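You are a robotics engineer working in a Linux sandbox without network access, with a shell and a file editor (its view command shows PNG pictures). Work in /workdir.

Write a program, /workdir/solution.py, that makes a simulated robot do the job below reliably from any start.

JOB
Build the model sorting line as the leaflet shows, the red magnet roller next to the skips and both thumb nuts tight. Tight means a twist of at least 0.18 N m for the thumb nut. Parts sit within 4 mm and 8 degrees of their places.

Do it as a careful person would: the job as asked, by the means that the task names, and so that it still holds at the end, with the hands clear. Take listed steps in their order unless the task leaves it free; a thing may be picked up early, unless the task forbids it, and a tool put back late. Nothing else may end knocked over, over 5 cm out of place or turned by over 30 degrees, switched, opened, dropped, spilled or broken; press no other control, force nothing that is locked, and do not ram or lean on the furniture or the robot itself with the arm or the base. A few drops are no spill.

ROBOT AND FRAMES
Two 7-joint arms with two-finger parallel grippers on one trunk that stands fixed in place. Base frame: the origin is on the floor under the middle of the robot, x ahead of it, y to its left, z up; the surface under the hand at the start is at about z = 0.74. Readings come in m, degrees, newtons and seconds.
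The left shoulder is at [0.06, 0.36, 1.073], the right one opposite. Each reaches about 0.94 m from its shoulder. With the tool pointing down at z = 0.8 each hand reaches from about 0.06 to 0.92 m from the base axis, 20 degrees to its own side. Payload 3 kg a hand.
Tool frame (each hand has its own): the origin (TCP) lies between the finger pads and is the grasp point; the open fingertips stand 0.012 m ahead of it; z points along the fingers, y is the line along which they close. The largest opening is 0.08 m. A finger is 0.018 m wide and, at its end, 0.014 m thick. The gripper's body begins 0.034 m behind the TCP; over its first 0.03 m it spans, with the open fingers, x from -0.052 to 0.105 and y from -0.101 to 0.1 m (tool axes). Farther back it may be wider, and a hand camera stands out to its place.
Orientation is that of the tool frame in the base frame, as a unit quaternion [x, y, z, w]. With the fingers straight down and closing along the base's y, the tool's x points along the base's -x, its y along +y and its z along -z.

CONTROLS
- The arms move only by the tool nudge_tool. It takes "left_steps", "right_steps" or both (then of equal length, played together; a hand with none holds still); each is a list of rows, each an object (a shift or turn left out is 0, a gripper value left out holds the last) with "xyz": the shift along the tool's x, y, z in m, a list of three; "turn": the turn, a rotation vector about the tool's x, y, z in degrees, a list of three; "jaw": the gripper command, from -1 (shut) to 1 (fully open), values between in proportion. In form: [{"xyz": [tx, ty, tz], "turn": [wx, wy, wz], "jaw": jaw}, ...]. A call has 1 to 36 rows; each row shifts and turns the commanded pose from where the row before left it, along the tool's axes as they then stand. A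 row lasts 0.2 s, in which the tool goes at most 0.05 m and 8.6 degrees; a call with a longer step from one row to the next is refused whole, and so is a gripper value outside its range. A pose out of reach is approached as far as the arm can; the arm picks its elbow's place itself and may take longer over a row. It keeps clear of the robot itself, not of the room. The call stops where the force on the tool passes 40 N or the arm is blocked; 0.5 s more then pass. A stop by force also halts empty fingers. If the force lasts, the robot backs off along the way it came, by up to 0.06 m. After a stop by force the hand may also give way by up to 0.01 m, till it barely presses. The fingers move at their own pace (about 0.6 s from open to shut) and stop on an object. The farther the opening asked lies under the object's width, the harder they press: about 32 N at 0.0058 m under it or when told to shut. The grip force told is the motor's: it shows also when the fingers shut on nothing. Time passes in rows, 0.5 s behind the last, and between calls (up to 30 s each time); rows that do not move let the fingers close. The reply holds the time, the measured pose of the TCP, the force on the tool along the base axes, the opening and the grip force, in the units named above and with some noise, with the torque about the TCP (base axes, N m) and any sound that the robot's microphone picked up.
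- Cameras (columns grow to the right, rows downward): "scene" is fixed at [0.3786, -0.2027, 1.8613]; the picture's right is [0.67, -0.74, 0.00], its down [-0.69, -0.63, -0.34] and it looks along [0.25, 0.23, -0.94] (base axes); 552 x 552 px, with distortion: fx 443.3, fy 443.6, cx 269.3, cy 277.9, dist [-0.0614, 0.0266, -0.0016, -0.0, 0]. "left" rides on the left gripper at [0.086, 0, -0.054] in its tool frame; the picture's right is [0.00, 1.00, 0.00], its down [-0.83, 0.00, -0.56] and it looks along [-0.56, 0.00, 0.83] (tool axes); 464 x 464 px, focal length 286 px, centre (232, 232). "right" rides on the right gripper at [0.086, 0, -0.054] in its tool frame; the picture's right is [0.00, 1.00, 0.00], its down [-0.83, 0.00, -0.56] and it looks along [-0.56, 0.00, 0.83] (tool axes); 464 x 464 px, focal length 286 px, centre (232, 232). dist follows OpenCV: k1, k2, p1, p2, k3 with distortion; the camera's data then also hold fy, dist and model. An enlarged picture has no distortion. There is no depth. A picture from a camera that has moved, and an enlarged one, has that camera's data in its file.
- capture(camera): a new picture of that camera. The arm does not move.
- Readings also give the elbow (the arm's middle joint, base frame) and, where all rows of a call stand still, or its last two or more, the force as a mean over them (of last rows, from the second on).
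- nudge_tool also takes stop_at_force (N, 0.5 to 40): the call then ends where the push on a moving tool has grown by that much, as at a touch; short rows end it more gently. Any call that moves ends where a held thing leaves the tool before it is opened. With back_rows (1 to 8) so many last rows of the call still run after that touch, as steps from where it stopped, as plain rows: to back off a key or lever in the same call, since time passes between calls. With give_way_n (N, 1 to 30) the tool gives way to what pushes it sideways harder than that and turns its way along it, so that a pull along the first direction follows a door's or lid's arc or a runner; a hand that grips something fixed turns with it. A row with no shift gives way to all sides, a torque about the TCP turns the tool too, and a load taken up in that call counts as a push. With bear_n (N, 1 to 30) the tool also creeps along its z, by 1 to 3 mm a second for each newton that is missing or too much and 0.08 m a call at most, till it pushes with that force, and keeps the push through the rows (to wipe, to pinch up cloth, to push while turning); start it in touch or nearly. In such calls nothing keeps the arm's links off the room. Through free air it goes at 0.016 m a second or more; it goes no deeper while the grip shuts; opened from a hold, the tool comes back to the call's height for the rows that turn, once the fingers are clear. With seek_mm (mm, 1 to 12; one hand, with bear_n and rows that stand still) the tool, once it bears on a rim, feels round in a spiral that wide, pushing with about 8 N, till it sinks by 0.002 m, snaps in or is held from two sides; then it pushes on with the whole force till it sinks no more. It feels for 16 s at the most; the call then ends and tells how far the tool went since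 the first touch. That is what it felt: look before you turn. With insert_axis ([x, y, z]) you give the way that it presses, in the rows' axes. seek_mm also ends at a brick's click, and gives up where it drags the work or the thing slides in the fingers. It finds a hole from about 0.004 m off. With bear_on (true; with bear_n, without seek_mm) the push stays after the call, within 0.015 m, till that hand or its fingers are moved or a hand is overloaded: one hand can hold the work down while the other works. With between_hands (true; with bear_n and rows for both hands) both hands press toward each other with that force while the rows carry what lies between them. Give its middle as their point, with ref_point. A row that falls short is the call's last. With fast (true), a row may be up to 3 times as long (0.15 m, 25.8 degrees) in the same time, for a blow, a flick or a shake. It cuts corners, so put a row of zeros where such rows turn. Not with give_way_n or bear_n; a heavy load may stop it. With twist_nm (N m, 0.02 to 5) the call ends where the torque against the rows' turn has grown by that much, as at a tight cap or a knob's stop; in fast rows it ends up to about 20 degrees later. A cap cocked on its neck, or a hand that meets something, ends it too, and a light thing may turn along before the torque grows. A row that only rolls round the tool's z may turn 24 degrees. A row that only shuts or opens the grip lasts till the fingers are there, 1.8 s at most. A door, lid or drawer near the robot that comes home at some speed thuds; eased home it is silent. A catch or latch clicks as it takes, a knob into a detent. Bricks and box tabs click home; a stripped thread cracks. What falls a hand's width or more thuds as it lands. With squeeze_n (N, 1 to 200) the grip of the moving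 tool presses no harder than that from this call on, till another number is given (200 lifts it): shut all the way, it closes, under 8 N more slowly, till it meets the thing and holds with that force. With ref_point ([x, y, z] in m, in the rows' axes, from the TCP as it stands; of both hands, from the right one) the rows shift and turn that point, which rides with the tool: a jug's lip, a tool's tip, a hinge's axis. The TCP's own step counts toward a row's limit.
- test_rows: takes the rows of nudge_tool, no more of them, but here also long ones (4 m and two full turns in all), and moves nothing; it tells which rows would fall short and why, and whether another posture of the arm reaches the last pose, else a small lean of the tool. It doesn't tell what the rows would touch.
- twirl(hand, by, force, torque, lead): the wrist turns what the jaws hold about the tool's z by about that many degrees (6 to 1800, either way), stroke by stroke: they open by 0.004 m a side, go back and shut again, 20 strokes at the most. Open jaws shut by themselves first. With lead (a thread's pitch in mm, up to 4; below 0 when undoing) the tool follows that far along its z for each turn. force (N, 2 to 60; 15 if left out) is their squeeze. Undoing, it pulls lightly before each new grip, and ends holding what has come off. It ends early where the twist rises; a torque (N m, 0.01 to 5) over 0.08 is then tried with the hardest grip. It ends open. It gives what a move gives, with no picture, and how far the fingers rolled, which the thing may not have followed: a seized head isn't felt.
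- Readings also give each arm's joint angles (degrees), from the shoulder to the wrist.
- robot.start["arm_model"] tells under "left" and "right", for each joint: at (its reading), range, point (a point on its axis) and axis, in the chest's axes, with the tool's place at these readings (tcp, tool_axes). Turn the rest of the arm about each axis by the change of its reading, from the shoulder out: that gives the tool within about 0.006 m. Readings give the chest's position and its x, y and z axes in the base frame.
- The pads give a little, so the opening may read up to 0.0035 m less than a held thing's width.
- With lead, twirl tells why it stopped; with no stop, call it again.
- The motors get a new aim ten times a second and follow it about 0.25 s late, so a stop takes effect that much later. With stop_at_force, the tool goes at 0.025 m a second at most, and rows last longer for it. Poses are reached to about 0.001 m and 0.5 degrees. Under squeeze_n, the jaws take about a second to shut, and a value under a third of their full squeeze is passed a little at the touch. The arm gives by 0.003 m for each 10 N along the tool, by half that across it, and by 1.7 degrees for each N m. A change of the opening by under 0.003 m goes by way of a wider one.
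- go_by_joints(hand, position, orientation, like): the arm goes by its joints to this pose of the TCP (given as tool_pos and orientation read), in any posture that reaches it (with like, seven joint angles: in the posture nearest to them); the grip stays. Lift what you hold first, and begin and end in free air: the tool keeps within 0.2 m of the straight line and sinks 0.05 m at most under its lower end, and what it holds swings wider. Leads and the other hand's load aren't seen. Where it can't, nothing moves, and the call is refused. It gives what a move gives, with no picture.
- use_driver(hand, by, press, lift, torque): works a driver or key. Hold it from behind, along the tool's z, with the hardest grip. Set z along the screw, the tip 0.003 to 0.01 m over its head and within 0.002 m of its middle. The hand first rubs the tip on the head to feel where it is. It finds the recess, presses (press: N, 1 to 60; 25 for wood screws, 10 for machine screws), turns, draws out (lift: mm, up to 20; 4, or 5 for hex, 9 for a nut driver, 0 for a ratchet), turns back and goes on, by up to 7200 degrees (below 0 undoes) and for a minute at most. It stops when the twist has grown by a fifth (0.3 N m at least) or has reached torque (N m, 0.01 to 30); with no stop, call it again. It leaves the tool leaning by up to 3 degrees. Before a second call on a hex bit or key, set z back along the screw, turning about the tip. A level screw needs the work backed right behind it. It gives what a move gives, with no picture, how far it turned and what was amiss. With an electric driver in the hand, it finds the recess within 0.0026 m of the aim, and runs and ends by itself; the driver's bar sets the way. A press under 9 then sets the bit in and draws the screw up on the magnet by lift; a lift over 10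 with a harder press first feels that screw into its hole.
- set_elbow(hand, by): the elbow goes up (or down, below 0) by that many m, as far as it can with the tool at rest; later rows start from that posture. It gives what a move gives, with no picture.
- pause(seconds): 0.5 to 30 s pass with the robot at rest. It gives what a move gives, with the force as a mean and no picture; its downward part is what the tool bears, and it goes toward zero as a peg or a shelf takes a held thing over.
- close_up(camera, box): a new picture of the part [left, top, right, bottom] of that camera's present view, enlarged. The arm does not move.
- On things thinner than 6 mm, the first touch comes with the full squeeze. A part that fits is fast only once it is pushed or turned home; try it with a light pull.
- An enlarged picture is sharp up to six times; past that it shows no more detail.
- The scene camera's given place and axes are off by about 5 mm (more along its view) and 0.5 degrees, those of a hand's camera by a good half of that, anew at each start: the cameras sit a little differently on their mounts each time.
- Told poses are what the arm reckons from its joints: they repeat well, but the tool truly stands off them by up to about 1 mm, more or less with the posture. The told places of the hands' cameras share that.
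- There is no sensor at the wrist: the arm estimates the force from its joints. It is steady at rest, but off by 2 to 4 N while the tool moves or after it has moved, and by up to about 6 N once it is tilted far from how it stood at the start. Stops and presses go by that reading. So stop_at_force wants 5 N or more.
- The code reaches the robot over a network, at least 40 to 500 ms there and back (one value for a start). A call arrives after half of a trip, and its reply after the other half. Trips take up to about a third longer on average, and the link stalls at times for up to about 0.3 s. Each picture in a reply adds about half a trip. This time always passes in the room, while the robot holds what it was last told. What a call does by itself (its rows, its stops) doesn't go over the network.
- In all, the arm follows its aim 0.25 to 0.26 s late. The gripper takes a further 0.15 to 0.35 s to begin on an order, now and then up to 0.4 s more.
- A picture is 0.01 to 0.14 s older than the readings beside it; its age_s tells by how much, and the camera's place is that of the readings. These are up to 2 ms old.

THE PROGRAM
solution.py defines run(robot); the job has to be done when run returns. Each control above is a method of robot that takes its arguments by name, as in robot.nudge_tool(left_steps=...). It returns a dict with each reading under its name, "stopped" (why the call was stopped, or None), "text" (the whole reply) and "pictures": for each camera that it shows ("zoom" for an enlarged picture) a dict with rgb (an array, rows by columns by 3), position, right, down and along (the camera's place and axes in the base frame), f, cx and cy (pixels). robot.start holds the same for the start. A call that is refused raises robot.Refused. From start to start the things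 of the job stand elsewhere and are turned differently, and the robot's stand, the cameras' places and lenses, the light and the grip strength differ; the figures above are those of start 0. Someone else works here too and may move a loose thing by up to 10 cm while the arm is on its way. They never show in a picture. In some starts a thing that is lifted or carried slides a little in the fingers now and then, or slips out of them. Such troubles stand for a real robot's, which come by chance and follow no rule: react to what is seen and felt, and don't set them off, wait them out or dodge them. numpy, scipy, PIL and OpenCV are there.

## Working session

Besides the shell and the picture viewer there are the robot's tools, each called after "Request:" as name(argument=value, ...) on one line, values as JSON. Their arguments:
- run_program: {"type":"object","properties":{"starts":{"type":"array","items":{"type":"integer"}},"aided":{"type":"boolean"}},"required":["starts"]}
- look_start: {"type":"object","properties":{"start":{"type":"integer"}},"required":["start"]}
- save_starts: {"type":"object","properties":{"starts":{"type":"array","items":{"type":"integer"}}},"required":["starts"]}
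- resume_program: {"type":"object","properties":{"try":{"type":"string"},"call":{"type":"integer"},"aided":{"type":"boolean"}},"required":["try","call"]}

Start 0 reads:
time_s: 0.0
left_tool_pos: [0.4957, 0.4201, 1.0327]
left_orientation: [-0.001, 1.0, -0.001, 0.001]
left_wrist_force: [0.0, 0.0, 0.0]
left_torque: [0.0, 0.0, 0.0]
left_opening: 0.08
left_grip_force: 0.0
left_joint angles: [-10.6, -15.9, 2.7, 142.0, 1.0, 53.8, -8.5]
left_elbow: [0.0541, 0.3549, 1.3991]
right_tool_pos: [0.5295, -0.0949, 0.994]
right_orientation: [-0.001, 1.0, 0.0, 0.0]
right_wrist_force: [0.0, 0.0, 0.0]
right_torque: [0.0, 0.0, 0.0]
right_opening: 0.08
right_grip_force: 0.0
right_joint angles: [24.6, 3.8, 4.9, 125.9, -0.4, 50.3, 29.7]
right_elbow: [0.151, -0.311, 1.3828]
chest position: [0.0001, 0.0001, 1.0732]
chest axes: [[1.0, 0.0004, 0.0], [-0.0004, 1.0, 0.0], [0.0, 0.0, 1.0]]
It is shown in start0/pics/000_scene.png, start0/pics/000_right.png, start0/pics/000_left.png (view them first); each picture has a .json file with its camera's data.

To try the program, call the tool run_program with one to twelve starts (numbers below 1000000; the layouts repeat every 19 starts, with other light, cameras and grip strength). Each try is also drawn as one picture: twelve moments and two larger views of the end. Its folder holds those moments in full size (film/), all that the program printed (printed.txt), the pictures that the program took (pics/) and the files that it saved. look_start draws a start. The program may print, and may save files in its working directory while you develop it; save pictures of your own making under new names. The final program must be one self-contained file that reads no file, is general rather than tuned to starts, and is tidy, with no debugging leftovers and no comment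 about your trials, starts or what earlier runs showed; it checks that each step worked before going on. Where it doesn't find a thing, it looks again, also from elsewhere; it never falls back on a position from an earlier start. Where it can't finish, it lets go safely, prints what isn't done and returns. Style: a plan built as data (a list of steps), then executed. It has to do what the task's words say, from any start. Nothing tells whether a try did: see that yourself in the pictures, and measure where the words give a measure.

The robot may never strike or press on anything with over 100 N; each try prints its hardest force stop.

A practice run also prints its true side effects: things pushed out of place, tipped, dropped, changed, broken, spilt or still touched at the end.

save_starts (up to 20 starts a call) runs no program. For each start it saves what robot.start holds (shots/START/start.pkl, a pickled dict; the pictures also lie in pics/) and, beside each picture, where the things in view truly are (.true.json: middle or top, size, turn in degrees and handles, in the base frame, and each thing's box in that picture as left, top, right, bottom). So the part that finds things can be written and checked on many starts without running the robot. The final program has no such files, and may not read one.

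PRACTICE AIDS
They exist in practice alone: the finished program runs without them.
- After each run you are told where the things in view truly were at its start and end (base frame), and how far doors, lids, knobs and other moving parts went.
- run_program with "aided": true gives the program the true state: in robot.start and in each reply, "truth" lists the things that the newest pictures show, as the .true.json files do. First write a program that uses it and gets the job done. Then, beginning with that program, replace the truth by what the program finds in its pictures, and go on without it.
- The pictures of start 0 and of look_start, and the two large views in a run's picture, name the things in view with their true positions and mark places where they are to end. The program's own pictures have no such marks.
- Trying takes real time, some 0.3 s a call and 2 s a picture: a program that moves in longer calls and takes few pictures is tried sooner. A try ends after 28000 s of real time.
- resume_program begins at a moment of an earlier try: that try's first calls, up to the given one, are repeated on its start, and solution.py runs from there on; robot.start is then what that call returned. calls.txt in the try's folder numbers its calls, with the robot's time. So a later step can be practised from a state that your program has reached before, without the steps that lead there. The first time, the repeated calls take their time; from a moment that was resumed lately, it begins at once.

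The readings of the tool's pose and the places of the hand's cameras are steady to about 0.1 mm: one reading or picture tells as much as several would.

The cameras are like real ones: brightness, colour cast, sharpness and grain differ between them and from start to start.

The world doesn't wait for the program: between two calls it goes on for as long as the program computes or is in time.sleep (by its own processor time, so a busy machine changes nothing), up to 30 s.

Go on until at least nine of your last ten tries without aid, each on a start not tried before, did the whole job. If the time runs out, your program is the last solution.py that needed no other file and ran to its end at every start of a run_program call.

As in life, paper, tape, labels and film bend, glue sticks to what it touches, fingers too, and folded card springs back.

```bash
cd /workdir && ls -laR . | head -50 && cat start0/pics/*.json && nproc && free -g && python3 --version
```

```text
.:
total 16
drwxr-xr-x  4 agent agent 4096 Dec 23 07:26 .
drwxr-xr-x 22 root  root  4096 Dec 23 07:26 ..
drwxr-xr-x  2 agent agent 4096 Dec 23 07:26 pics
drwxr-xr-x  3 agent agent 4096 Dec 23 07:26 start0

./pics:
total 8
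drwxr-xr-x 2 agent agent 4096 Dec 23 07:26 .
drwxr-xr-x 4 agent agent 4096 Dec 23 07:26 ..

./start0:
total 12
drwxr-xr-x 3 agent agent 4096 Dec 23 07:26 .
drwxr-xr-x 4 agent agent 4096 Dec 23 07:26 ..
drwxr-xr-x 2 agent agent 4096 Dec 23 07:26 pics

./start0/pics:
total 1008
drwxr-xr-x 2 agent agent   4096 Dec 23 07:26 .
drwxr-xr-x 3 agent agent   4096 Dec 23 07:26 ..
-rw-r--r-- 1 agent agent    195 Jan  1  1970 000_left.json
-rw-r--r-- 1 agent agent 292881 Jan  1  1970 000_left.png
-rw-r--r-- 1 agent agent    198 Jan  1  1970 000_right.json
-rw-r--r-- 1 agent agent 261223 Jan  1  1970 000_right.png
-rw-r--r-- 1 agent agent    274 Jan  1  1970 000_scene.json
-rw-r--r-- 1 agent agent 452229 Jan  1  1970 000_scene.png
{"position": [0.4091, 0.4191, 1.0864], "right": [-0.0002, 1.0, -0.0019], "down": [0.826, 0.0013, 0.5637], "along": [0.5637, -0.0014, -0.826], "f": 286.1, "cx": 232.0, "cy": 232.0, "age_s": 0.051}{"position": [0.4445, -0.0937, 1.0478], "right": [0.0005, 1.0, -0.0006], "down": [0.8268, -0.0001, 0.5624], "along": [0.5624, -0.0008, -0.8269], "f": 286.1, "cx": 232.0, "cy": 232.0, "age_s": 0.036}{"position": [0.3786, -0.2027, 1.8613], "right": [0.6743, -0.7385, 0.0], "down": [-0.694, -0.6336, -0.342], "along": [0.2525, 0.2306, -0.9397], "f": 443.3, "cx": 269.3, "cy": 277.9, "fy": 443.6, "dist": [-0.0614, 0.0266, -0.0016, -0.0, 0], "model": "radial", "age_s": 0.028}2
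               total        used        free      shared  buff/cache   available
Mem:               3           0           3           0           0           3
Swap:              0           0           0
Python 3.13.15
```

View /workdir/start0/pics/000_scene.png

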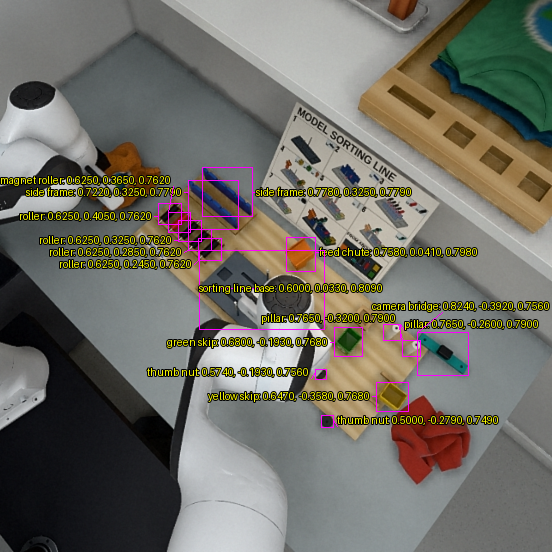

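View /workdir/start0/pics/000_right.png

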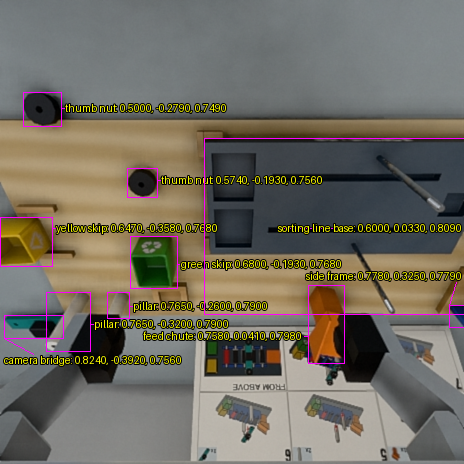

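View /workdir/start0/pics/000_left.png

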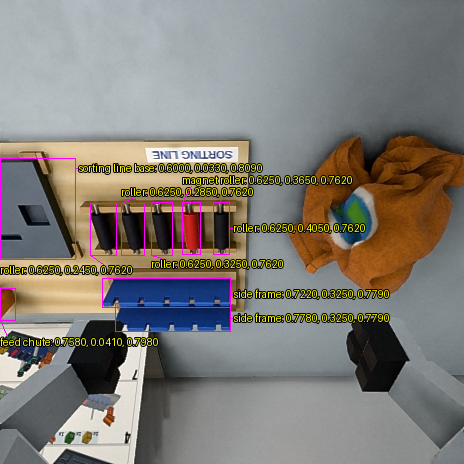

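Request:
save_starts(starts=[0,1,2,3,4,5,6,7,8,9,10,11,12,13,14,15,16,17,18])

```text
shots/0: start.pkl, pics/000_scene.true.json, pics/000_right.true.json, pics/000_left.true.json
shots/1: start.pkl, pics/000_scene.true.json, pics/000_right.true.json, pics/000_left.true.json
shots/2: start.pkl, pics/000_scene.true.json, pics/000_right.true.json, pics/000_left.true.json
shots/3: start.pkl, pics/000_scene.true.json, pics/000_right.true.json, pics/000_left.true.json
shots/4: start.pkl, pics/000_scene.true.json, pics/000_right.true.json, pics/000_left.true.json
shots/5: start.pkl, pics/000_scene.true.json, pics/000_right.true.json, pics/000_left.true.json
shots/6: start.pkl, pics/000_scene.true.json, pics/000_right.true.json, pics/000_left.true.json
shots/7: start.pkl, pics/000_scene.true.json, pics/000_right.true.json, pics/000_left.true.json
shots/8: start.pkl, pics/000_scene.true.json, pics/000_right.true.json, pics/000_left.true.json
shots/9: start.pkl, pics/000_scene.true.json, pics/000_right.true.json, pics/000_left.true.json
shots/10: start.pkl, pics/000_scene.true.json, pics/000_right.true.json, pics/000_left.true.json
shots/11: start.pkl, pics/000_scene.true.json, pics/000_right.true.json, pics/000_left.true.json
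shots/12: start.pkl, pics/000_scene.true.json, pics/000_right.true.json, pics/000_left.true.json
shots/13: start.pkl, pics/000_scene.true.json, pics/000_right.true.json, pics/000_left.true.json
shots/14: start.pkl, pics/000_scene.true.json, pics/000_right.true.json, pics/000_left.true.json
shots/15: start.pkl, pics/000_scene.true.json, pics/000_right.true.json, pics/000_left.true.json
shots/16: start.pkl, pics/000_scene.true.json, pics/000_right.true.json, pics/000_left.true.json
shots/17: start.pkl, pics/000_scene.true.json, pics/000_right.true.json, pics/000_left.true.json
shots/18: start.pkl, pics/000_scene.true.json, pics/000_right.true.json, pics/000_left.true.json
```

```bash
cd /workdir && ls -la shots/0 shots/0/pics && cat shots/0/pics/000_scene.true.json && python3 -c "
import pickle
d=pickle.load(open('shots/0/start.pkl','rb'))
for k,v in d.items():
    if k=='pictures':
        for c,p in v.items():
            print(c,{kk:(vv if kk!='rgb' else vv.shape) for kk,vv in p.items()})
    else: print(k,':',v)
"; pip list 2>/dev/null
```

```text
shots/0:
total 2172
drwxr-xr-x  3 agent agent    4096 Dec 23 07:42 .
drwxr-xr-x 21 agent agent    4096 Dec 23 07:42 ..
drwxr-xr-x  2 agent agent    4096 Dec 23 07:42 pics
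-rw-r--r--  1 agent agent 2210664 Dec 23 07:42 start.pkl

shots/0/pics:
total 1004
drwxr-xr-x 2 agent agent   4096 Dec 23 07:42 .
drwxr-xr-x 3 agent agent   4096 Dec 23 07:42 ..
-rw-r--r-- 1 agent agent    195 Jan  1  1970 000_left.json
-rw-r--r-- 1 agent agent 292548 Jan  1  1970 000_left.png
-rw-r--r-- 1 agent agent   2525 Jan  1  1970 000_left.true.json
-rw-r--r-- 1 agent agent    198 Jan  1  1970 000_right.json
-rw-r--r-- 1 agent agent 253435 Jan  1  1970 000_right.png
-rw-r--r-- 1 agent agent   2550 Jan  1  1970 000_right.true.json
-rw-r--r-- 1 agent agent    274 Jan  1  1970 000_scene.json
-rw-r--r-- 1 agent agent 445854 Jan  1  1970 000_scene.png
-rw-r--r-- 1 agent agent   2735 Jan  1  1970 000_scene.true.json
{"time_s": 0.0, "things": [{"name": "side frame", "centre": [0.722, 0.325, 0.779], "size": [0.18, 0.008, 0.056], "yaw": -90.0, "tilt": 0, "foot_top_z": [0.751, 0.807], "box": [188, 180, 238, 229]}, {"name": "pillar", "centre": [0.765, -0.26, 0.79], "size": [0.02, 0.02, 0.085], "yaw": -90.0, "tilt": 0, "foot_top_z": [0.748, 0.833], "box": [383, 324, 400, 340]}, {"name": "green skip", "centre": [0.68, -0.193, 0.768], "size": [0.044, 0.054, 0.04], "yaw": 91.0, "tilt": 0, "foot_top_z": [0.748, 0.788], "box": [334, 327, 362, 356]}, {"name": "side frame", "centre": [0.778, 0.325, 0.779], "size": [0.18, 0.008, 0.056], "yaw": -90.0, "tilt": 0, "foot_top_z": [0.751, 0.807], "box": [202, 167, 252, 216]}, {"name": "pillar", "centre": [0.765, -0.32, 0.79], "size": [0.02, 0.02, 0.085], "yaw": -90.0, "tilt": 0, "foot_top_z": [0.748, 0.833], "box": [402, 340, 420, 356]}, {"name": "yellow skip", "centre": [0.647, -0.358, 0.768], "size": [0.044, 0.054, 0.04], "yaw": -176.0, "tilt": 0, "foot_top_z": [0.748, 0.788], "box": [376, 382, 408, 411]}, {"name": "roller", "centre": [0.625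, 0.405, 0.762], "size": [0.02, 0.02, 0.082], "yaw": -90.0, "tilt": 90, "foot_top_z": [0.75, 0.774], "box": [158, 203, 181, 224]}, {"name": "roller", "centre": [0.625, 0.325, 0.762], "size": [0.02, 0.02, 0.082], "yaw": -90.0, "tilt": 90, "foot_top_z": [0.75, 0.774], "box": [178, 220, 201, 241]}, {"name": "roller", "centre": [0.625, 0.285, 0.762], "size": [0.02, 0.02, 0.082], "yaw": -90.0, "tilt": 90, "foot_top_z": [0.75, 0.774], "box": [188, 229, 211, 250]}, {"name": "roller", "centre": [0.625, 0.245, 0.762], "size": [0.02, 0.02, 0.082], "yaw": -90.0, "tilt": 90, "foot_top_z": [0.75, 0.774], "box": [198, 238, 221, 260]}, {"name": "magnet roller", "centre": [0.625, 0.365, 0.762], "size": [0.02, 0.02, 0.082], "yaw": -90.0, "tilt": 90, "foot_top_z": [0.75, 0.774], "box": [168, 212, 190, 232]}, {"name": "feed chute", "centre": [0.758, 0.041, 0.798], "size": [0.056, 0.05, 0.1], "yaw": 164.0, "tilt": 0, "foot_top_z": [0.748, 0.848], "box": [286, 237, 315, 271]}, {"name": "camera bridge", "centre": [0.824, -0.392, 0.756], "size": [0.026, 0.14, 0.031], "yaw": 5.0, "tilt": 4, "foot_top_z": [0.735, 0.777], "box": [417, 332, 468, 375]}, {"name": "thumb nut", "centre": [0.574, -0.193, 0.756], "size": [0.03, 0.03, 0.016], "yaw": 26.0, "tilt": 0, "foot_top_z": [0.748, 0.764], "box": [315, 369, 326, 379]}, {"name": "thumb nut", "centre": [0.5, -0.279, 0.749], "size": [0.03, 0.03, 0.016], "yaw": 27.0, "tilt": 10, "foot_top_z": [0.738, 0.761], "box": [321, 415, 333, 427]}, {"name": "sorting line base", "centre": [0.6, 0.033, 0.809], "size": [0.31, 0.144, 0.123], "yaw": -90.0, "tilt": 0, "foot_top_z": [0.748, 0.871], "box": [199, 250, 324, 329]}]}stopped : None
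text : time_s: 0.0
left_tool_pos: [0.4957, 0.4201, 1.0327]
left_orientation: [-0.001, 1.0, -0.001, 0.001]
left_wrist_force: [0.0, 0.0, 0.0]
left_torque: [0.0, 0.0, 0.0]
left_opening: 0.08
left_grip_force: 0.0
left_joint angles: [-10.6, -15.9, 2.7, 142.0, 1.0, 53.8, -8.5]
left_elbow: [0.0541, 0.3549, 1.3991]
right_tool_pos: [0.5295, -0.0949, 0.994]
right_orientation: [-0.001, 1.0, 0.0, 0.0]
right_wrist_force: [0.0, 0.0, 0.0]
right_torque: [0.0, 0.0, 0.0]
right_opening: 0.08
right_grip_force: 0.0
right_joint angles: [24.6, 3.8, 4.9, 125.9, -0.4, 50.3, 29.7]
right_elbow: [0.151, -0.311, 1.3828]
chest position: [0.0001, 0.0001, 1.0732]
chest axes: [[1.0, 0.0004, 0.0], [-0.0004, 1.0, 0.0], [0.0, 0.0, 1.0]]
time_s : 0.0
left_tool_pos : [0.4957, 0.4201, 1.0327]
left_orientation : [-0.001, 1.0, -0.001, 0.001]
left_wrist_force : [0.0, 0.0, 0.0]
left_torque : [0.0, 0.0, 0.0]
left_opening : 0.08
left_grip_force : 0.0
left_joint angles : [-10.6, -15.9, 2.7, 142.0, 1.0, 53.8, -8.5]
left_elbow : [0.0541, 0.3549, 1.3991]
right_tool_pos : [0.5295, -0.0949, 0.994]
right_orientation : [-0.001, 1.0, 0.0, 0.0]
right_wrist_force : [0.0, 0.0, 0.0]
right_torque : [0.0, 0.0, 0.0]
right_opening : 0.08
right_grip_force : 0.0
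right_joint angles : [24.6, 3.8, 4.9, 125.9, -0.4, 50.3, 29.7]
right_elbow : [0.151, -0.311, 1.3828]
chest position : [0.0001, 0.0001, 1.0732]
chest axes : [[1.0, 0.0004, 0.0], [-0.0004, 1.0, 0.0], [0.0, 0.0, 1.0]]
scene {'position': array([ 0.3786, -0.2027,  1.8613]), 'right': array([ 0.6743, -0.7385,  0.    ]), 'down': array([-0.694 , -0.6336, -0.342 ]), 'along': array([ 0.2525,  0.2306, -0.9397]), 'f': 443.3, 'cx': 269.3, 'cy': 277.9, 'fy': 443.6, 'dist': array([-0.0614,  0.0266, -0.0016, -0.    ,  0.    ]), 'model': 'radial', 'age_s': 0.028, 'rgb': (552, 552, 3)}
right {'position': array([ 0.4445, -0.0937,  1.0478]), 'right': array([ 5.e-04,  1.e+00, -6.e-04]), 'down': array([ 8.268e-01, -1.000e-04,  5.624e-01]), 'along': array([ 5.624e-01, -8.000e-04, -8.269e-01]), 'f': 286.1, 'cx': 232.0, 'cy': 232.0, 'age_s': 0.036, 'rgb': (464, 464, 3)}
left {'position': array([0.4091, 0.4191, 1.0864]), 'right': array([-2.0e-04,  1.0e+00, -1.9e-03]), 'down': array([0.826 , 0.0013, 0.5637]), 'along': array([ 0.5637, -0.0014, -0.826 ]), 'f': 286.1, 'cx': 232.0, 'cy': 232.0, 'age_s': 0.051, 'rgb': (464, 464, 3)}
arm_model : {'left': {'at': [-10.56, -15.85, 2.65, 142.0, 1.0, 53.79, -8.53], 'range': [[-164.0, 164.0], [-99.0, 99.0], [-164.0, 164.0], [6.0, 174.0], [-164.0, 164.0], [-33.0, 179.0], [-209.0, 119.0]], 'point': [[0.06, 0.36, 0.0], [0.06, 0.36, 0.0], [-0.0248, 0.3442, 0.304], [0.0538, 0.355, 0.3265], [0.4087, 0.4069, 0.1665], [0.4087, 0.4069, 0.1665], [0.4958, 0.42, 0.0596]], 'axis': [[0.0, 0.0, -1.0], [-0.1833, 0.9831, 0.0], [0.2685, 0.0501, -0.962], [-0.1393, 0.9902, 0.0126], [-0.7984, -0.1199, 0.59], [-0.1495, 0.9888, -0.0014], [-0.0012, 0.0013, 1.0]], 'slides': [False, False, False, False, False, False, False], 'tcp': [0.496, 0.4198, -0.0404], 'tool_axes': [[-1.0, -0.0012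, -0.0012], [-0.0012, 1.0, -0.0013], [0.0012, -0.0013, -1.0]]}, 'right': {'at': [24.6, 3.77, 4.88, 125.95, -0.41, 50.33, 29.7], 'range': [[-164.0, 164.0], [-99.0, 99.0], [-164.0, 164.0], [6.0, 174.0], [-164.0, 164.0], [-33.0, 179.0], [-209.0, 119.0]], 'point': [[0.06, -0.36, 0.0], [0.06, -0.36, 0.0], [0.0789, -0.3514, 0.3153], [0.1505, -0.3108, 0.3099], [0.4531, -0.1387, 0.1281], [0.4531, -0.1387, 0.1281], [0.5295, -0.0951, 0.0211]], 'axis': [[0.0, 0.0, 1.0], [-0.4163, 0.9092, 0.0], [0.0597, 0.0273, 0.9978], [-0.4919, 0.8706, 0.0056], [0.6681, 0.3816, -0.6388], [-0.4959, 0.8684, 0.0], [-0.0004, -0.0002, -1.0]], 'slides': [False, False, False, False, False, False, False], 'tcp': [0.5295, -0.0951, -0.0789], 'tool_axes': [[-1.0, -0.0005, 0.0004], [-0.0005, 1.0, -0.0002], [-0.0004, -0.0002, -1.0]]}}
```

```bash
cd /workdir && mkdir -p work && python3 -c "
import pickle,cv2,numpy as np
ims=[]
for s in range(19):
    d=pickle.load(open(f'shots/{s}/start.pkl','rb'))
    im=d['pictures']['scene']['rgb'][:,:,::-1].copy()
    cv2.putText(im,str(s),(10,30),0,1,(0,0,255),2)
    ims.append(im)
ims.append(np.zeros_like(ims[0]))
for k in range(0,20,6):
    sub=ims[k:k+6]
    while len(sub)<6: sub.append(np.zeros_like(ims[0]))
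    cv2.imwrite(f'work/scenes{k//6}.png',np.vstack([np.hstack(sub[:3]),np.hstack(sub[3:])]))
"
python3 - <<'E'
import json,pickle
for s in range(19):
    t=json.load(open(f'/workdir/shots/{s}/pics/000_scene.true.json'))
    d=pickle.load(open(f'/workdir/shots/{s}/start.pkl','rb'))
    print('---',s,d['left_tool_pos'],d['right_tool_pos'],d['pictures']['scene']['position'],d['chest position'])
    if s<5:
      for th in sorted(t['things'],key=lambda a:a['name']):
        print('  ',th['name'],th['centre'],th['yaw'],th['tilt'],th['foot_top_z'])
E
```

```text
--- 0 [0.4957, 0.4201, 1.0327] [0.5295, -0.0949, 0.994] [ 0.3786 -0.2027  1.8613] [0.0001, 0.0001, 1.0732]
   camera bridge [0.824, -0.392, 0.756] 5.0 4 [0.735, 0.777]
   feed chute [0.758, 0.041, 0.798] 164.0 0 [0.748, 0.848]
   green skip [0.68, -0.193, 0.768] 91.0 0 [0.748, 0.788]
   magnet roller [0.625, 0.365, 0.762] -90.0 90 [0.75, 0.774]
   pillar [0.765, -0.26, 0.79] -90.0 0 [0.748, 0.833]
   pillar [0.765, -0.32, 0.79] -90.0 0 [0.748, 0.833]
   roller [0.625, 0.405, 0.762] -90.0 90 [0.75, 0.774]
   roller [0.625, 0.325, 0.762] -90.0 90 [0.75, 0.774]
   roller [0.625, 0.285, 0.762] -90.0 90 [0.75, 0.774]
   roller [0.625, 0.245, 0.762] -90.0 90 [0.75, 0.774]
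   side frame [0.722, 0.325, 0.779] -90.0 0 [0.751, 0.807]
   side frame [0.778, 0.325, 0.779] -90.0 0 [0.751, 0.807]
   sorting line base [0.6, 0.033, 0.809] -90.0 0 [0.748, 0.871]
   thumb nut [0.574, -0.193, 0.756] 26.0 0 [0.748, 0.764]
   thumb nut [0.5, -0.279, 0.749] 27.0 10 [0.738, 0.761]
   yellow skip [0.647, -0.358, 0.768] -176.0 0 [0.748, 0.788]
--- 1 [0.4117, 0.3414, 1.0737] [0.4075, -0.0489, 1.0742] [0.388  0.204  1.8527] [0.0001, 0.0001, 1.0729]
   camera bridge [0.832, -0.294, 0.755] -173.0 0 [0.74, 0.771]
   feed chute [0.602, -0.136, 0.798] 70.0 0 [0.748, 0.848]
   green skip [0.68, -0.135, 0.768] -90.0 0 [0.748, 0.788]
   magnet roller [0.625, 0.414, 0.762] -90.0 90 [0.75, 0.774]
   pillar [0.765, -0.21, 0.79] -90.0 0 [0.748, 0.833]
   pillar [0.765, -0.27, 0.79] -90.0 0 [0.748, 0.833]
   roller [0.625, 0.454, 0.762] -90.0 90 [0.75, 0.774]
   roller [0.625, 0.374, 0.762] -90.0 90 [0.75, 0.774]
   roller [0.625, 0.334, 0.762] -90.0 90 [0.75, 0.774]
   roller [0.625, 0.294, 0.762] -90.0 90 [0.75, 0.774]
   side frame [0.722, 0.375, 0.779] -90.0 0 [0.751, 0.807]
   side frame [0.778, 0.375, 0.779] -90.0 0 [0.751, 0.807]
   sorting line base [0.6, 0.083, 0.809] -90.0 0 [0.748, 0.871]
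   thumb nut [0.513, -0.178, 0.756] -88.0 0 [0.748, 0.764]
   thumb nut [0.61, -0.237, 0.756] 32.0 0 [0.748, 0.764]
   yellow skip [0.68, -0.21, 0.768] -90.0 0 [0.748, 0.788]
--- 2 [0.5151, 0.3863, 1.0725] [0.5236, -0.1503, 1.0861] [ 0.2907 -0.3108  2.0777] [-0.0001, 0.0001, 1.073]
   camera bridge [0.601, -0.386, 0.764] -95.0 4 [0.744, 0.784]
   feed chute [0.905, -0.326, 0.79] -85.0 0 [0.74, 0.84]
   green skip [0.73, -0.235, 0.768] -90.0 0 [0.748, 0.788]
   magnet roller [0.675, 0.314, 0.762] -90.0 90 [0.75, 0.774]Traceback (most recent call last):
  File "<stdin>", line 8, in <module>
KeyError: 'yaw'
```

View /workdir/work/scenes0.png

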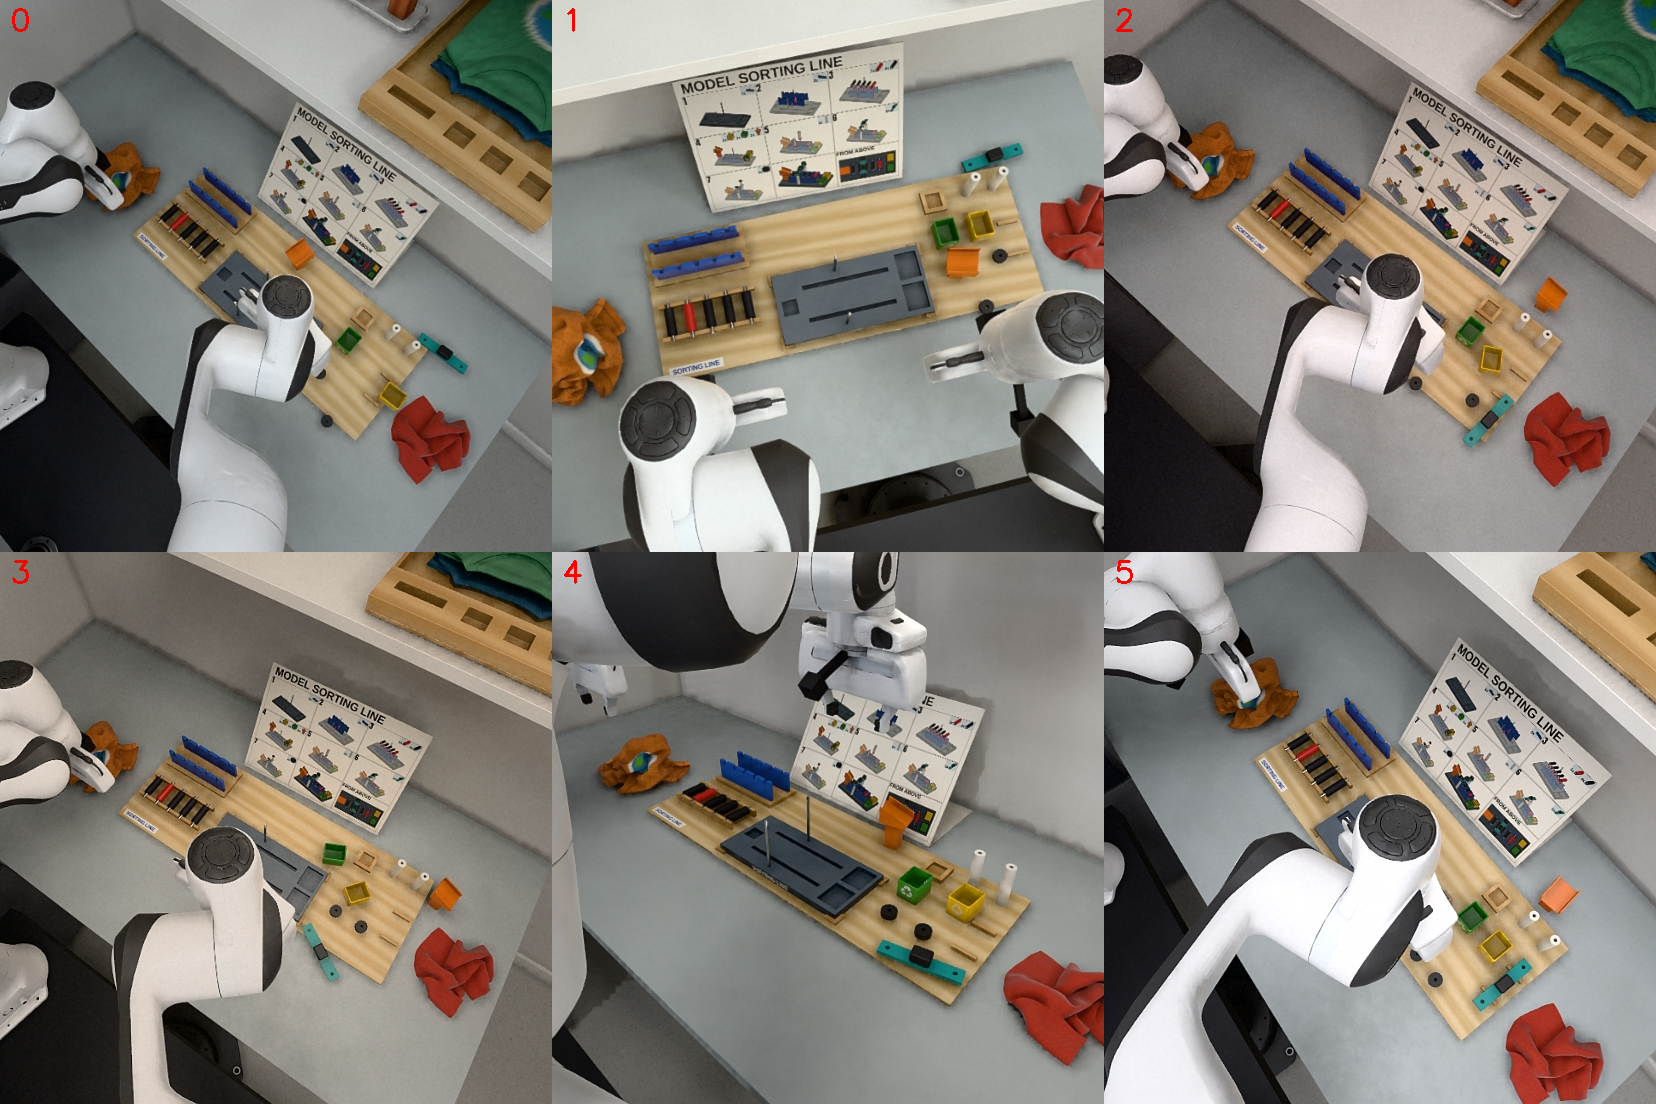

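View /workdir/work/scenes1.png

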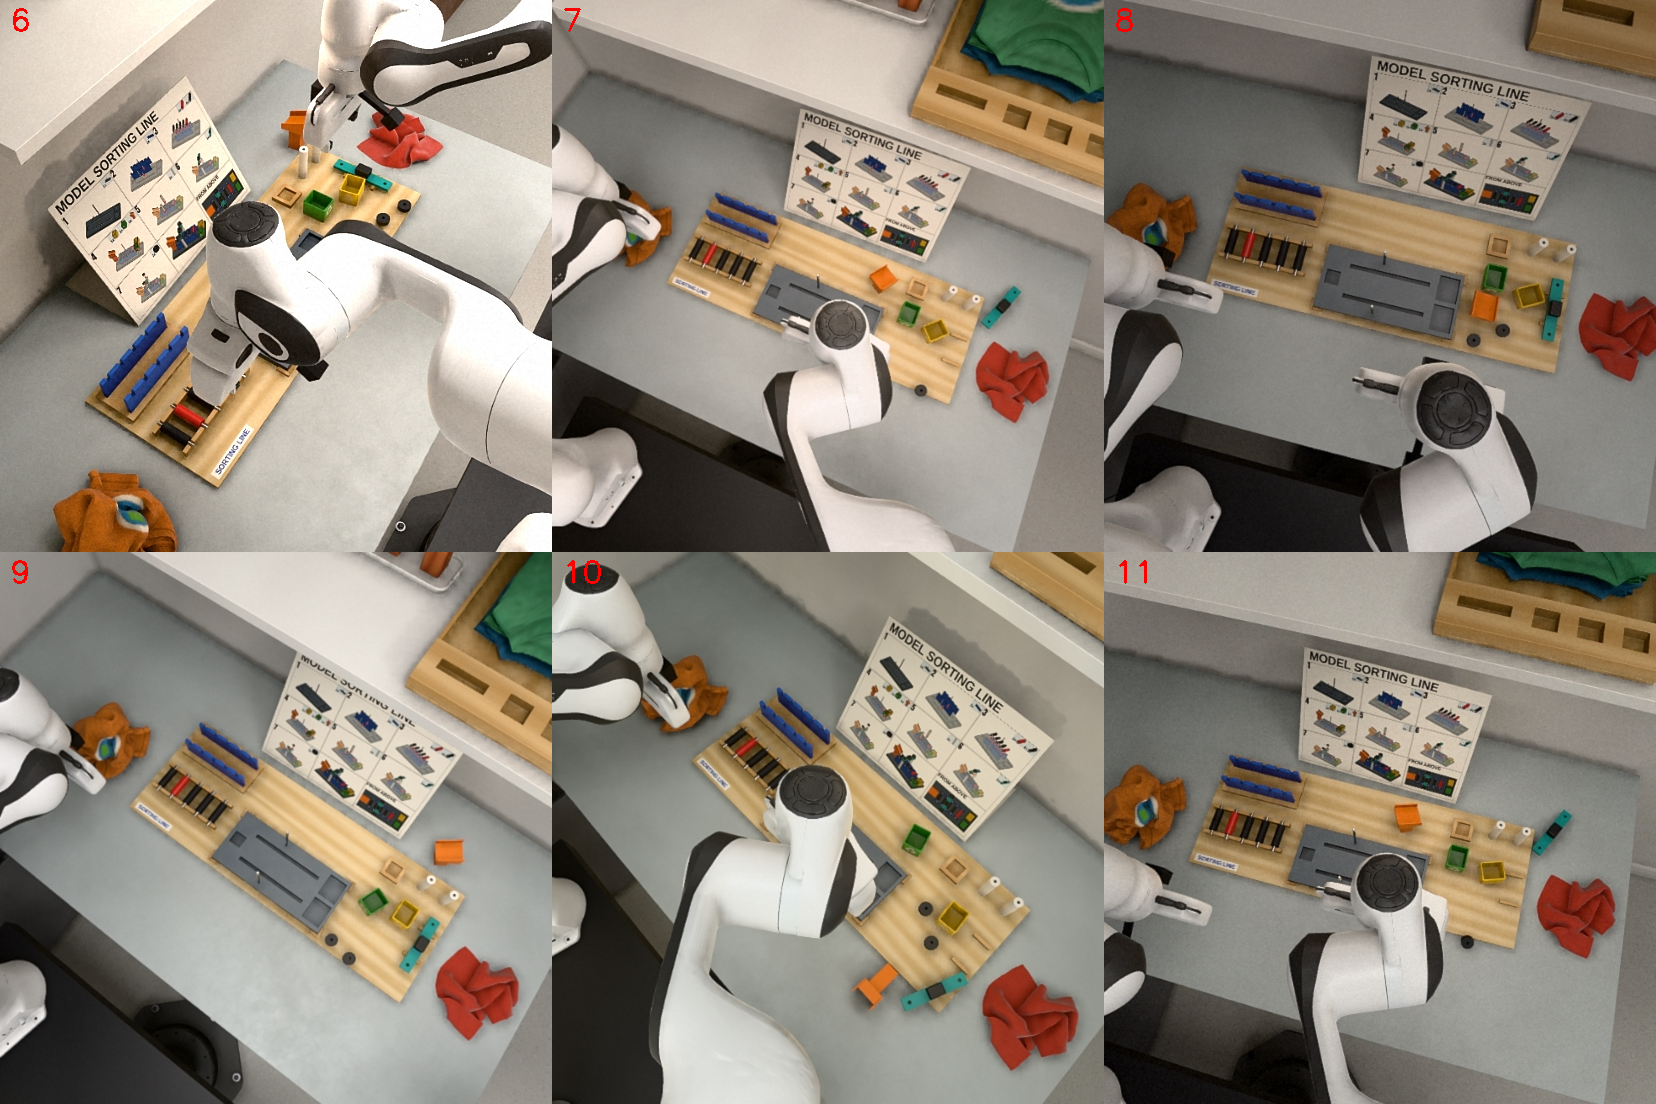

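View /workdir/work/scenes2.png

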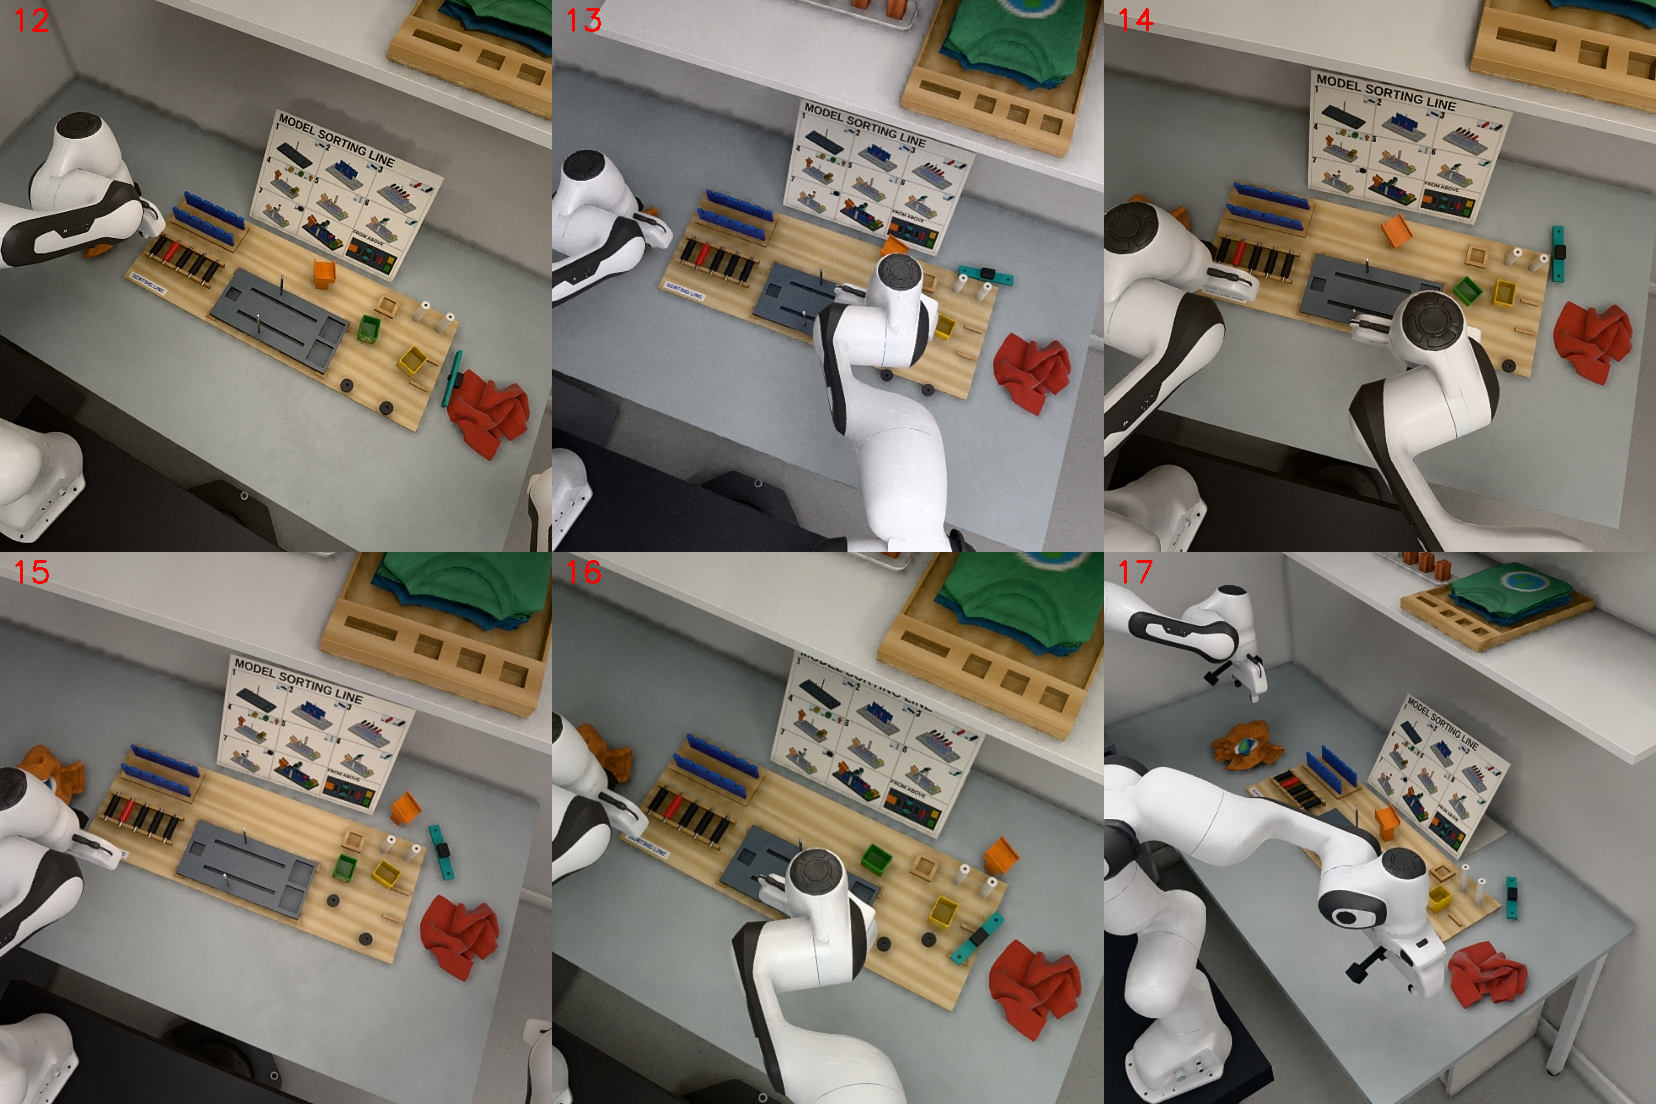

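```bash
cd /workdir && python3 - <<'E'
import json,pickle
for s in range(19):
    th={}
    allt=[]
    for c in ['scene','left','right']:
        t=json.load(open(f'/workdir/shots/{s}/pics/000_{c}.true.json'))
        for a in t['things']:
            key=(a['name'],tuple(a.get('centre',a.get('top',[]))))
            if key not in th: th[key]=a
    d=pickle.load(open(f'/workdir/shots/{s}/start.pkl','rb'))
    L=list(th.values())
    base=[a for a in L if a['name']=='sorting line base'][0]
    print('---',s,'L',d['left_tool_pos'],'R',d['right_tool_pos'],'cam',d['pictures']['scene']['position'],'base',base['centre'],base.get('yaw'),base['foot_top_z'])
    out=[]
    for a in sorted(L,key=lambda a:a['name']):
        if a['name'] in('roller','sorting line base'): continue
        c=a.get('centre',a.get('top'))
        out.append(f"{a['name'][:6]}({c[0]-base['centre'][0]:.3f},{c[1]-base['centre'][1]:.3f},{c[2]:.3f};{a.get('yaw')},{a.get('tilt')})")
    print('  '+' '.join(out))
E
```

```text
--- 0 L [0.4957, 0.4201, 1.0327] R [0.5295, -0.0949, 0.994] cam [ 0.3786 -0.2027  1.8613] base [0.6, 0.033, 0.809] -90.0 [0.748, 0.871]
  camera(0.224,-0.425,0.756;5.0,4) feed c(0.158,0.008,0.798;164.0,0) green (0.080,-0.226,0.768;91.0,0) magnet(0.025,0.332,0.762;-90.0,90) pillar(0.165,-0.293,0.790;-90.0,0) pillar(0.165,-0.353,0.790;-90.0,0) side f(0.122,0.292,0.779;-90.0,0) side f(0.178,0.292,0.779;-90.0,0) thumb (-0.026,-0.226,0.756;26.0,0) thumb (-0.100,-0.312,0.749;27.0,10) yellow(0.047,-0.391,0.768;-176.0,0)
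--- 1 L [0.4117, 0.3414, 1.0737] R [0.4075, -0.0489, 1.0742] cam [0.388  0.204  1.8527] base [0.6, 0.083, 0.809] -90.0 [0.748, 0.871]
  camera(0.232,-0.377,0.755;-173.0,0) feed c(0.002,-0.219,0.798;70.0,0) green (0.080,-0.218,0.768;-90.0,0) magnet(0.025,0.331,0.762;-90.0,90) pillar(0.165,-0.293,0.790;-90.0,0) pillar(0.165,-0.353,0.790;-90.0,0) side f(0.122,0.292,0.779;-90.0,0) side f(0.178,0.292,0.779;-90.0,0) thumb (-0.087,-0.261,0.756;-88.0,0) thumb (0.010,-0.320,0.756;32.0,0) yellow(0.080,-0.293,0.768;-90.0,0)Traceback (most recent call last):
  File "<stdin>", line 12, in <module>
IndexError: list index out of range
```

```bash
cd /workdir && python3 - <<'E'
import json,pickle
t=json.load(open(f'/workdir/shots/2/pics/000_scene.true.json'))
for a in t['things']: print(a)
t=json.load(open(f'/workdir/shots/2/pics/000_right.true.json'))
for a in t['things']: print(a)
E
```

```text
{'name': 'side frame', 'centre': [0.772, 0.275, 0.779], 'size': [0.18, 0.008, 0.056], 'yaw': -90.0, 'tilt': 0, 'foot_top_z': [0.751, 0.807], 'box': [184, 162, 241, 215]}
{'name': 'pillar', 'centre': [0.815, -0.31, 0.79], 'size': [0.02, 0.02, 0.085], 'yaw': -90.0, 'tilt': 0, 'foot_top_z': [0.748, 0.833], 'box': [408, 313, 426, 333]}
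{'name': 'green skip', 'centre': [0.73, -0.235, 0.768], 'size': [0.044, 0.054, 0.04], 'yaw': -90.0, 'tilt': 0, 'foot_top_z': [0.748, 0.788], 'box': [351, 316, 381, 349]}
{'name': 'side frame', 'centre': [0.828, 0.275, 0.779], 'size': [0.18, 0.008, 0.056], 'yaw': -90.0, 'tilt': 0, 'foot_top_z': [0.751, 0.807], 'box': [200, 148, 257, 201]}
{'name': 'pillar', 'centre': [0.815, -0.37, 0.79], 'size': [0.02, 0.02, 0.085], 'yaw': -90.0, 'tilt': 0, 'foot_top_z': [0.748, 0.833], 'box': [429, 330, 448, 348]}
{'name': 'yellow skip', 'centre': [0.708, -0.31, 0.768], 'size': [0.044, 0.054, 0.04], 'yaw': -61.0, 'tilt': 0, 'foot_top_z': [0.748, 0.788], 'box': [374, 345, 400, 375]}
{'name': 'roller', 'centre': [0.675, 0.354, 0.762], 'size': [0.02, 0.02, 0.082], 'yaw': -90.0, 'tilt': 90, 'foot_top_z': [0.75, 0.774], 'box': [151, 188, 176, 212]}
{'name': 'roller', 'centre': [0.675, 0.274, 0.762], 'size': [0.02, 0.02, 0.082], 'yaw': -90.0, 'tilt': 90, 'foot_top_z': [0.75, 0.774], 'box': [175, 207, 199, 231]}
{'name': 'roller', 'centre': [0.675, 0.234, 0.762], 'size': [0.02, 0.02, 0.082], 'yaw': -90.0, 'tilt': 90, 'foot_top_z': [0.75, 0.774], 'box': [187, 216, 211, 241]}
{'name': 'roller', 'centre': [0.675, 0.194, 0.762], 'size': [0.02, 0.02, 0.082], 'yaw': -90.0, 'tilt': 90, 'foot_top_z': [0.75, 0.774], 'box': [198, 226, 223, 251]}
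{'name': 'magnet roller', 'centre': [0.675, 0.314, 0.762], 'size': [0.02, 0.02, 0.082], 'yaw': -90.0, 'tilt': 90, 'foot_top_z': [0.75, 0.774], 'box': [163, 198, 188, 221]}
{'name': 'feed chute', 'centre': [0.905, -0.326, 0.79], 'size': [0.056, 0.05, 0.1], 'yaw': -85.0, 'tilt': 0, 'foot_top_z': [0.74, 0.84], 'box': [430, 276, 464, 313]}
{'name': 'camera bridge', 'centre': [0.601, -0.386, 0.764], 'size': [0.026, 0.14, 0.031], 'yaw': -95.0, 'tilt': 4, 'foot_top_z': [0.744, 0.784], 'box': [358, 394, 410, 448]}
{'name': 'thumb nut', 'centre': [0.561, -0.214, 0.756], 'size': [0.03, 0.03, 0.016], 'yaw': -144.0, 'tilt': 0, 'foot_top_z': [0.748, 0.764], 'box': [305, 376, 318, 391]}
{'name': 'thumb nut', 'centre': [0.613, -0.333, 0.756], 'size': [0.03, 0.03, 0.016], 'yaw': 58.0, 'tilt': 0, 'foot_top_z': [0.748, 0.764], 'box': [361, 393, 375, 407]}
{'name': 'orange t-shirt', 'centre': [0.654, 0.557, 0.77], 'corners': [[0.561, 0.507, 0.741], [0.753, 0.48, 0.758], [0.743, 0.578, 0.814], [0.583, 0.661, 0.742]], 'top_z': 0.84, 'own_corners': [[0.686, 0.568, 0.748], [0.66, 0.575, 0.741], [0.596, 0.643, 0.741], [0.681, 0.457, 0.742]], 'lies_open': 0.22, 'neck': [0.61, 0.54, 0.742], 'box': [62, 122, 151, 200]}
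{'name': 'side frame', 'centre': [0.772, 0.275, 0.779], 'size': [0.18, 0.008, 0.056], 'yaw': -90.0, 'tilt': 0, 'foot_top_z': [0.751, 0.807], 'box': [420, 267, 464, 291]}
{'name': 'pillar', 'centre': [0.815, -0.31, 0.79], 'size': [0.02, 0.02, 0.085], 'yaw': -90.0, 'tilt': 0, 'foot_top_z': [0.748, 0.833], 'box': [127, 279, 152, 323]}
{'name': 'green skip', 'centre': [0.73, -0.235, 0.768], 'size': [0.044, 0.054, 0.04], 'yaw': -90.0, 'tilt': 0, 'foot_top_z': [0.748, 0.788], 'box': [163, 234, 196, 274]}
{'name': 'side frame', 'centre': [0.828, 0.275, 0.779], 'size': [0.18, 0.008, 0.056], 'yaw': -90.0, 'tilt': 0, 'foot_top_z': [0.751, 0.807], 'box': [410, 290, 464, 314]}
{'name': 'pillar', 'centre': [0.815, -0.37, 0.79], 'size': [0.02, 0.02, 0.085], 'yaw': -90.0, 'tilt': 0, 'foot_top_z': [0.748, 0.833], 'box': [90, 279, 120, 323]}
{'name': 'yellow skip', 'centre': [0.708, -0.31, 0.768], 'size': [0.044, 0.054, 0.04], 'yaw': -61.0, 'tilt': 0, 'foot_top_z': [0.748, 0.788], 'box': [107, 220, 155, 266]}
{'name': 'roller', 'centre': [0.675, 0.354, 0.762], 'size': [0.02, 0.02, 0.082], 'yaw': -90.0, 'tilt': 90, 'foot_top_z': [0.75, 0.774]}
{'name': 'roller', 'centre': [0.675, 0.274, 0.762], 'size': [0.02, 0.02, 0.082], 'yaw': -90.0, 'tilt': 90, 'foot_top_z': [0.75, 0.774]}
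{'name': 'roller', 'centre': [0.675, 0.234, 0.762], 'size': [0.02, 0.02, 0.082], 'yaw': -90.0, 'tilt': 90, 'foot_top_z': [0.75, 0.774]}
{'name': 'roller', 'centre': [0.675, 0.194, 0.762], 'size': [0.02, 0.02, 0.082], 'yaw': -90.0, 'tilt': 90, 'foot_top_z': [0.75, 0.774], 'box': [437, 200, 464, 246]}
{'name': 'magnet roller', 'centre': [0.675, 0.314, 0.762], 'size': [0.02, 0.02, 0.082], 'yaw': -90.0, 'tilt': 90, 'foot_top_z': [0.75, 0.774]}
{'name': 'feed chute', 'centre': [0.905, -0.326, 0.79], 'size': [0.056, 0.05, 0.1], 'yaw': -85.0, 'tilt': 0, 'foot_top_z': [0.74, 0.84], 'box': [119, 306, 156, 362]}
{'name': 'camera bridge', 'centre': [0.601, -0.386, 0.764], 'size': [0.026, 0.14, 0.031], 'yaw': -95.0, 'tilt': 4, 'foot_top_z': [0.744, 0.784], 'box': [44, 126, 85, 223]}
{'name': 'thumb nut', 'centre': [0.561, -0.214, 0.756], 'size': [0.03, 0.03, 0.016], 'yaw': -144.0, 'tilt': 0, 'foot_top_z': [0.748, 0.764], 'box': [172, 139, 195, 163]}
{'name': 'thumb nut', 'centre': [0.613, -0.333, 0.756], 'size': [0.03, 0.03, 0.016], 'yaw': 58.0, 'tilt': 0, 'foot_top_z': [0.748, 0.764], 'box': [93, 175, 117, 197]}
{'name': 'orange t-shirt', 'centre': [0.654, 0.557, 0.77], 'corners': [[0.561, 0.507, 0.741], [0.753, 0.48, 0.758], [0.743, 0.578, 0.814], [0.583, 0.661, 0.742]], 'top_z': 0.84, 'own_corners': [[0.686, 0.568, 0.748], [0.66, 0.575, 0.741], [0.596, 0.643, 0.741], [0.681, 0.457, 0.742]], 'lies_open': 0.22, 'neck': [0.61, 0.54, 0.742]}
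```

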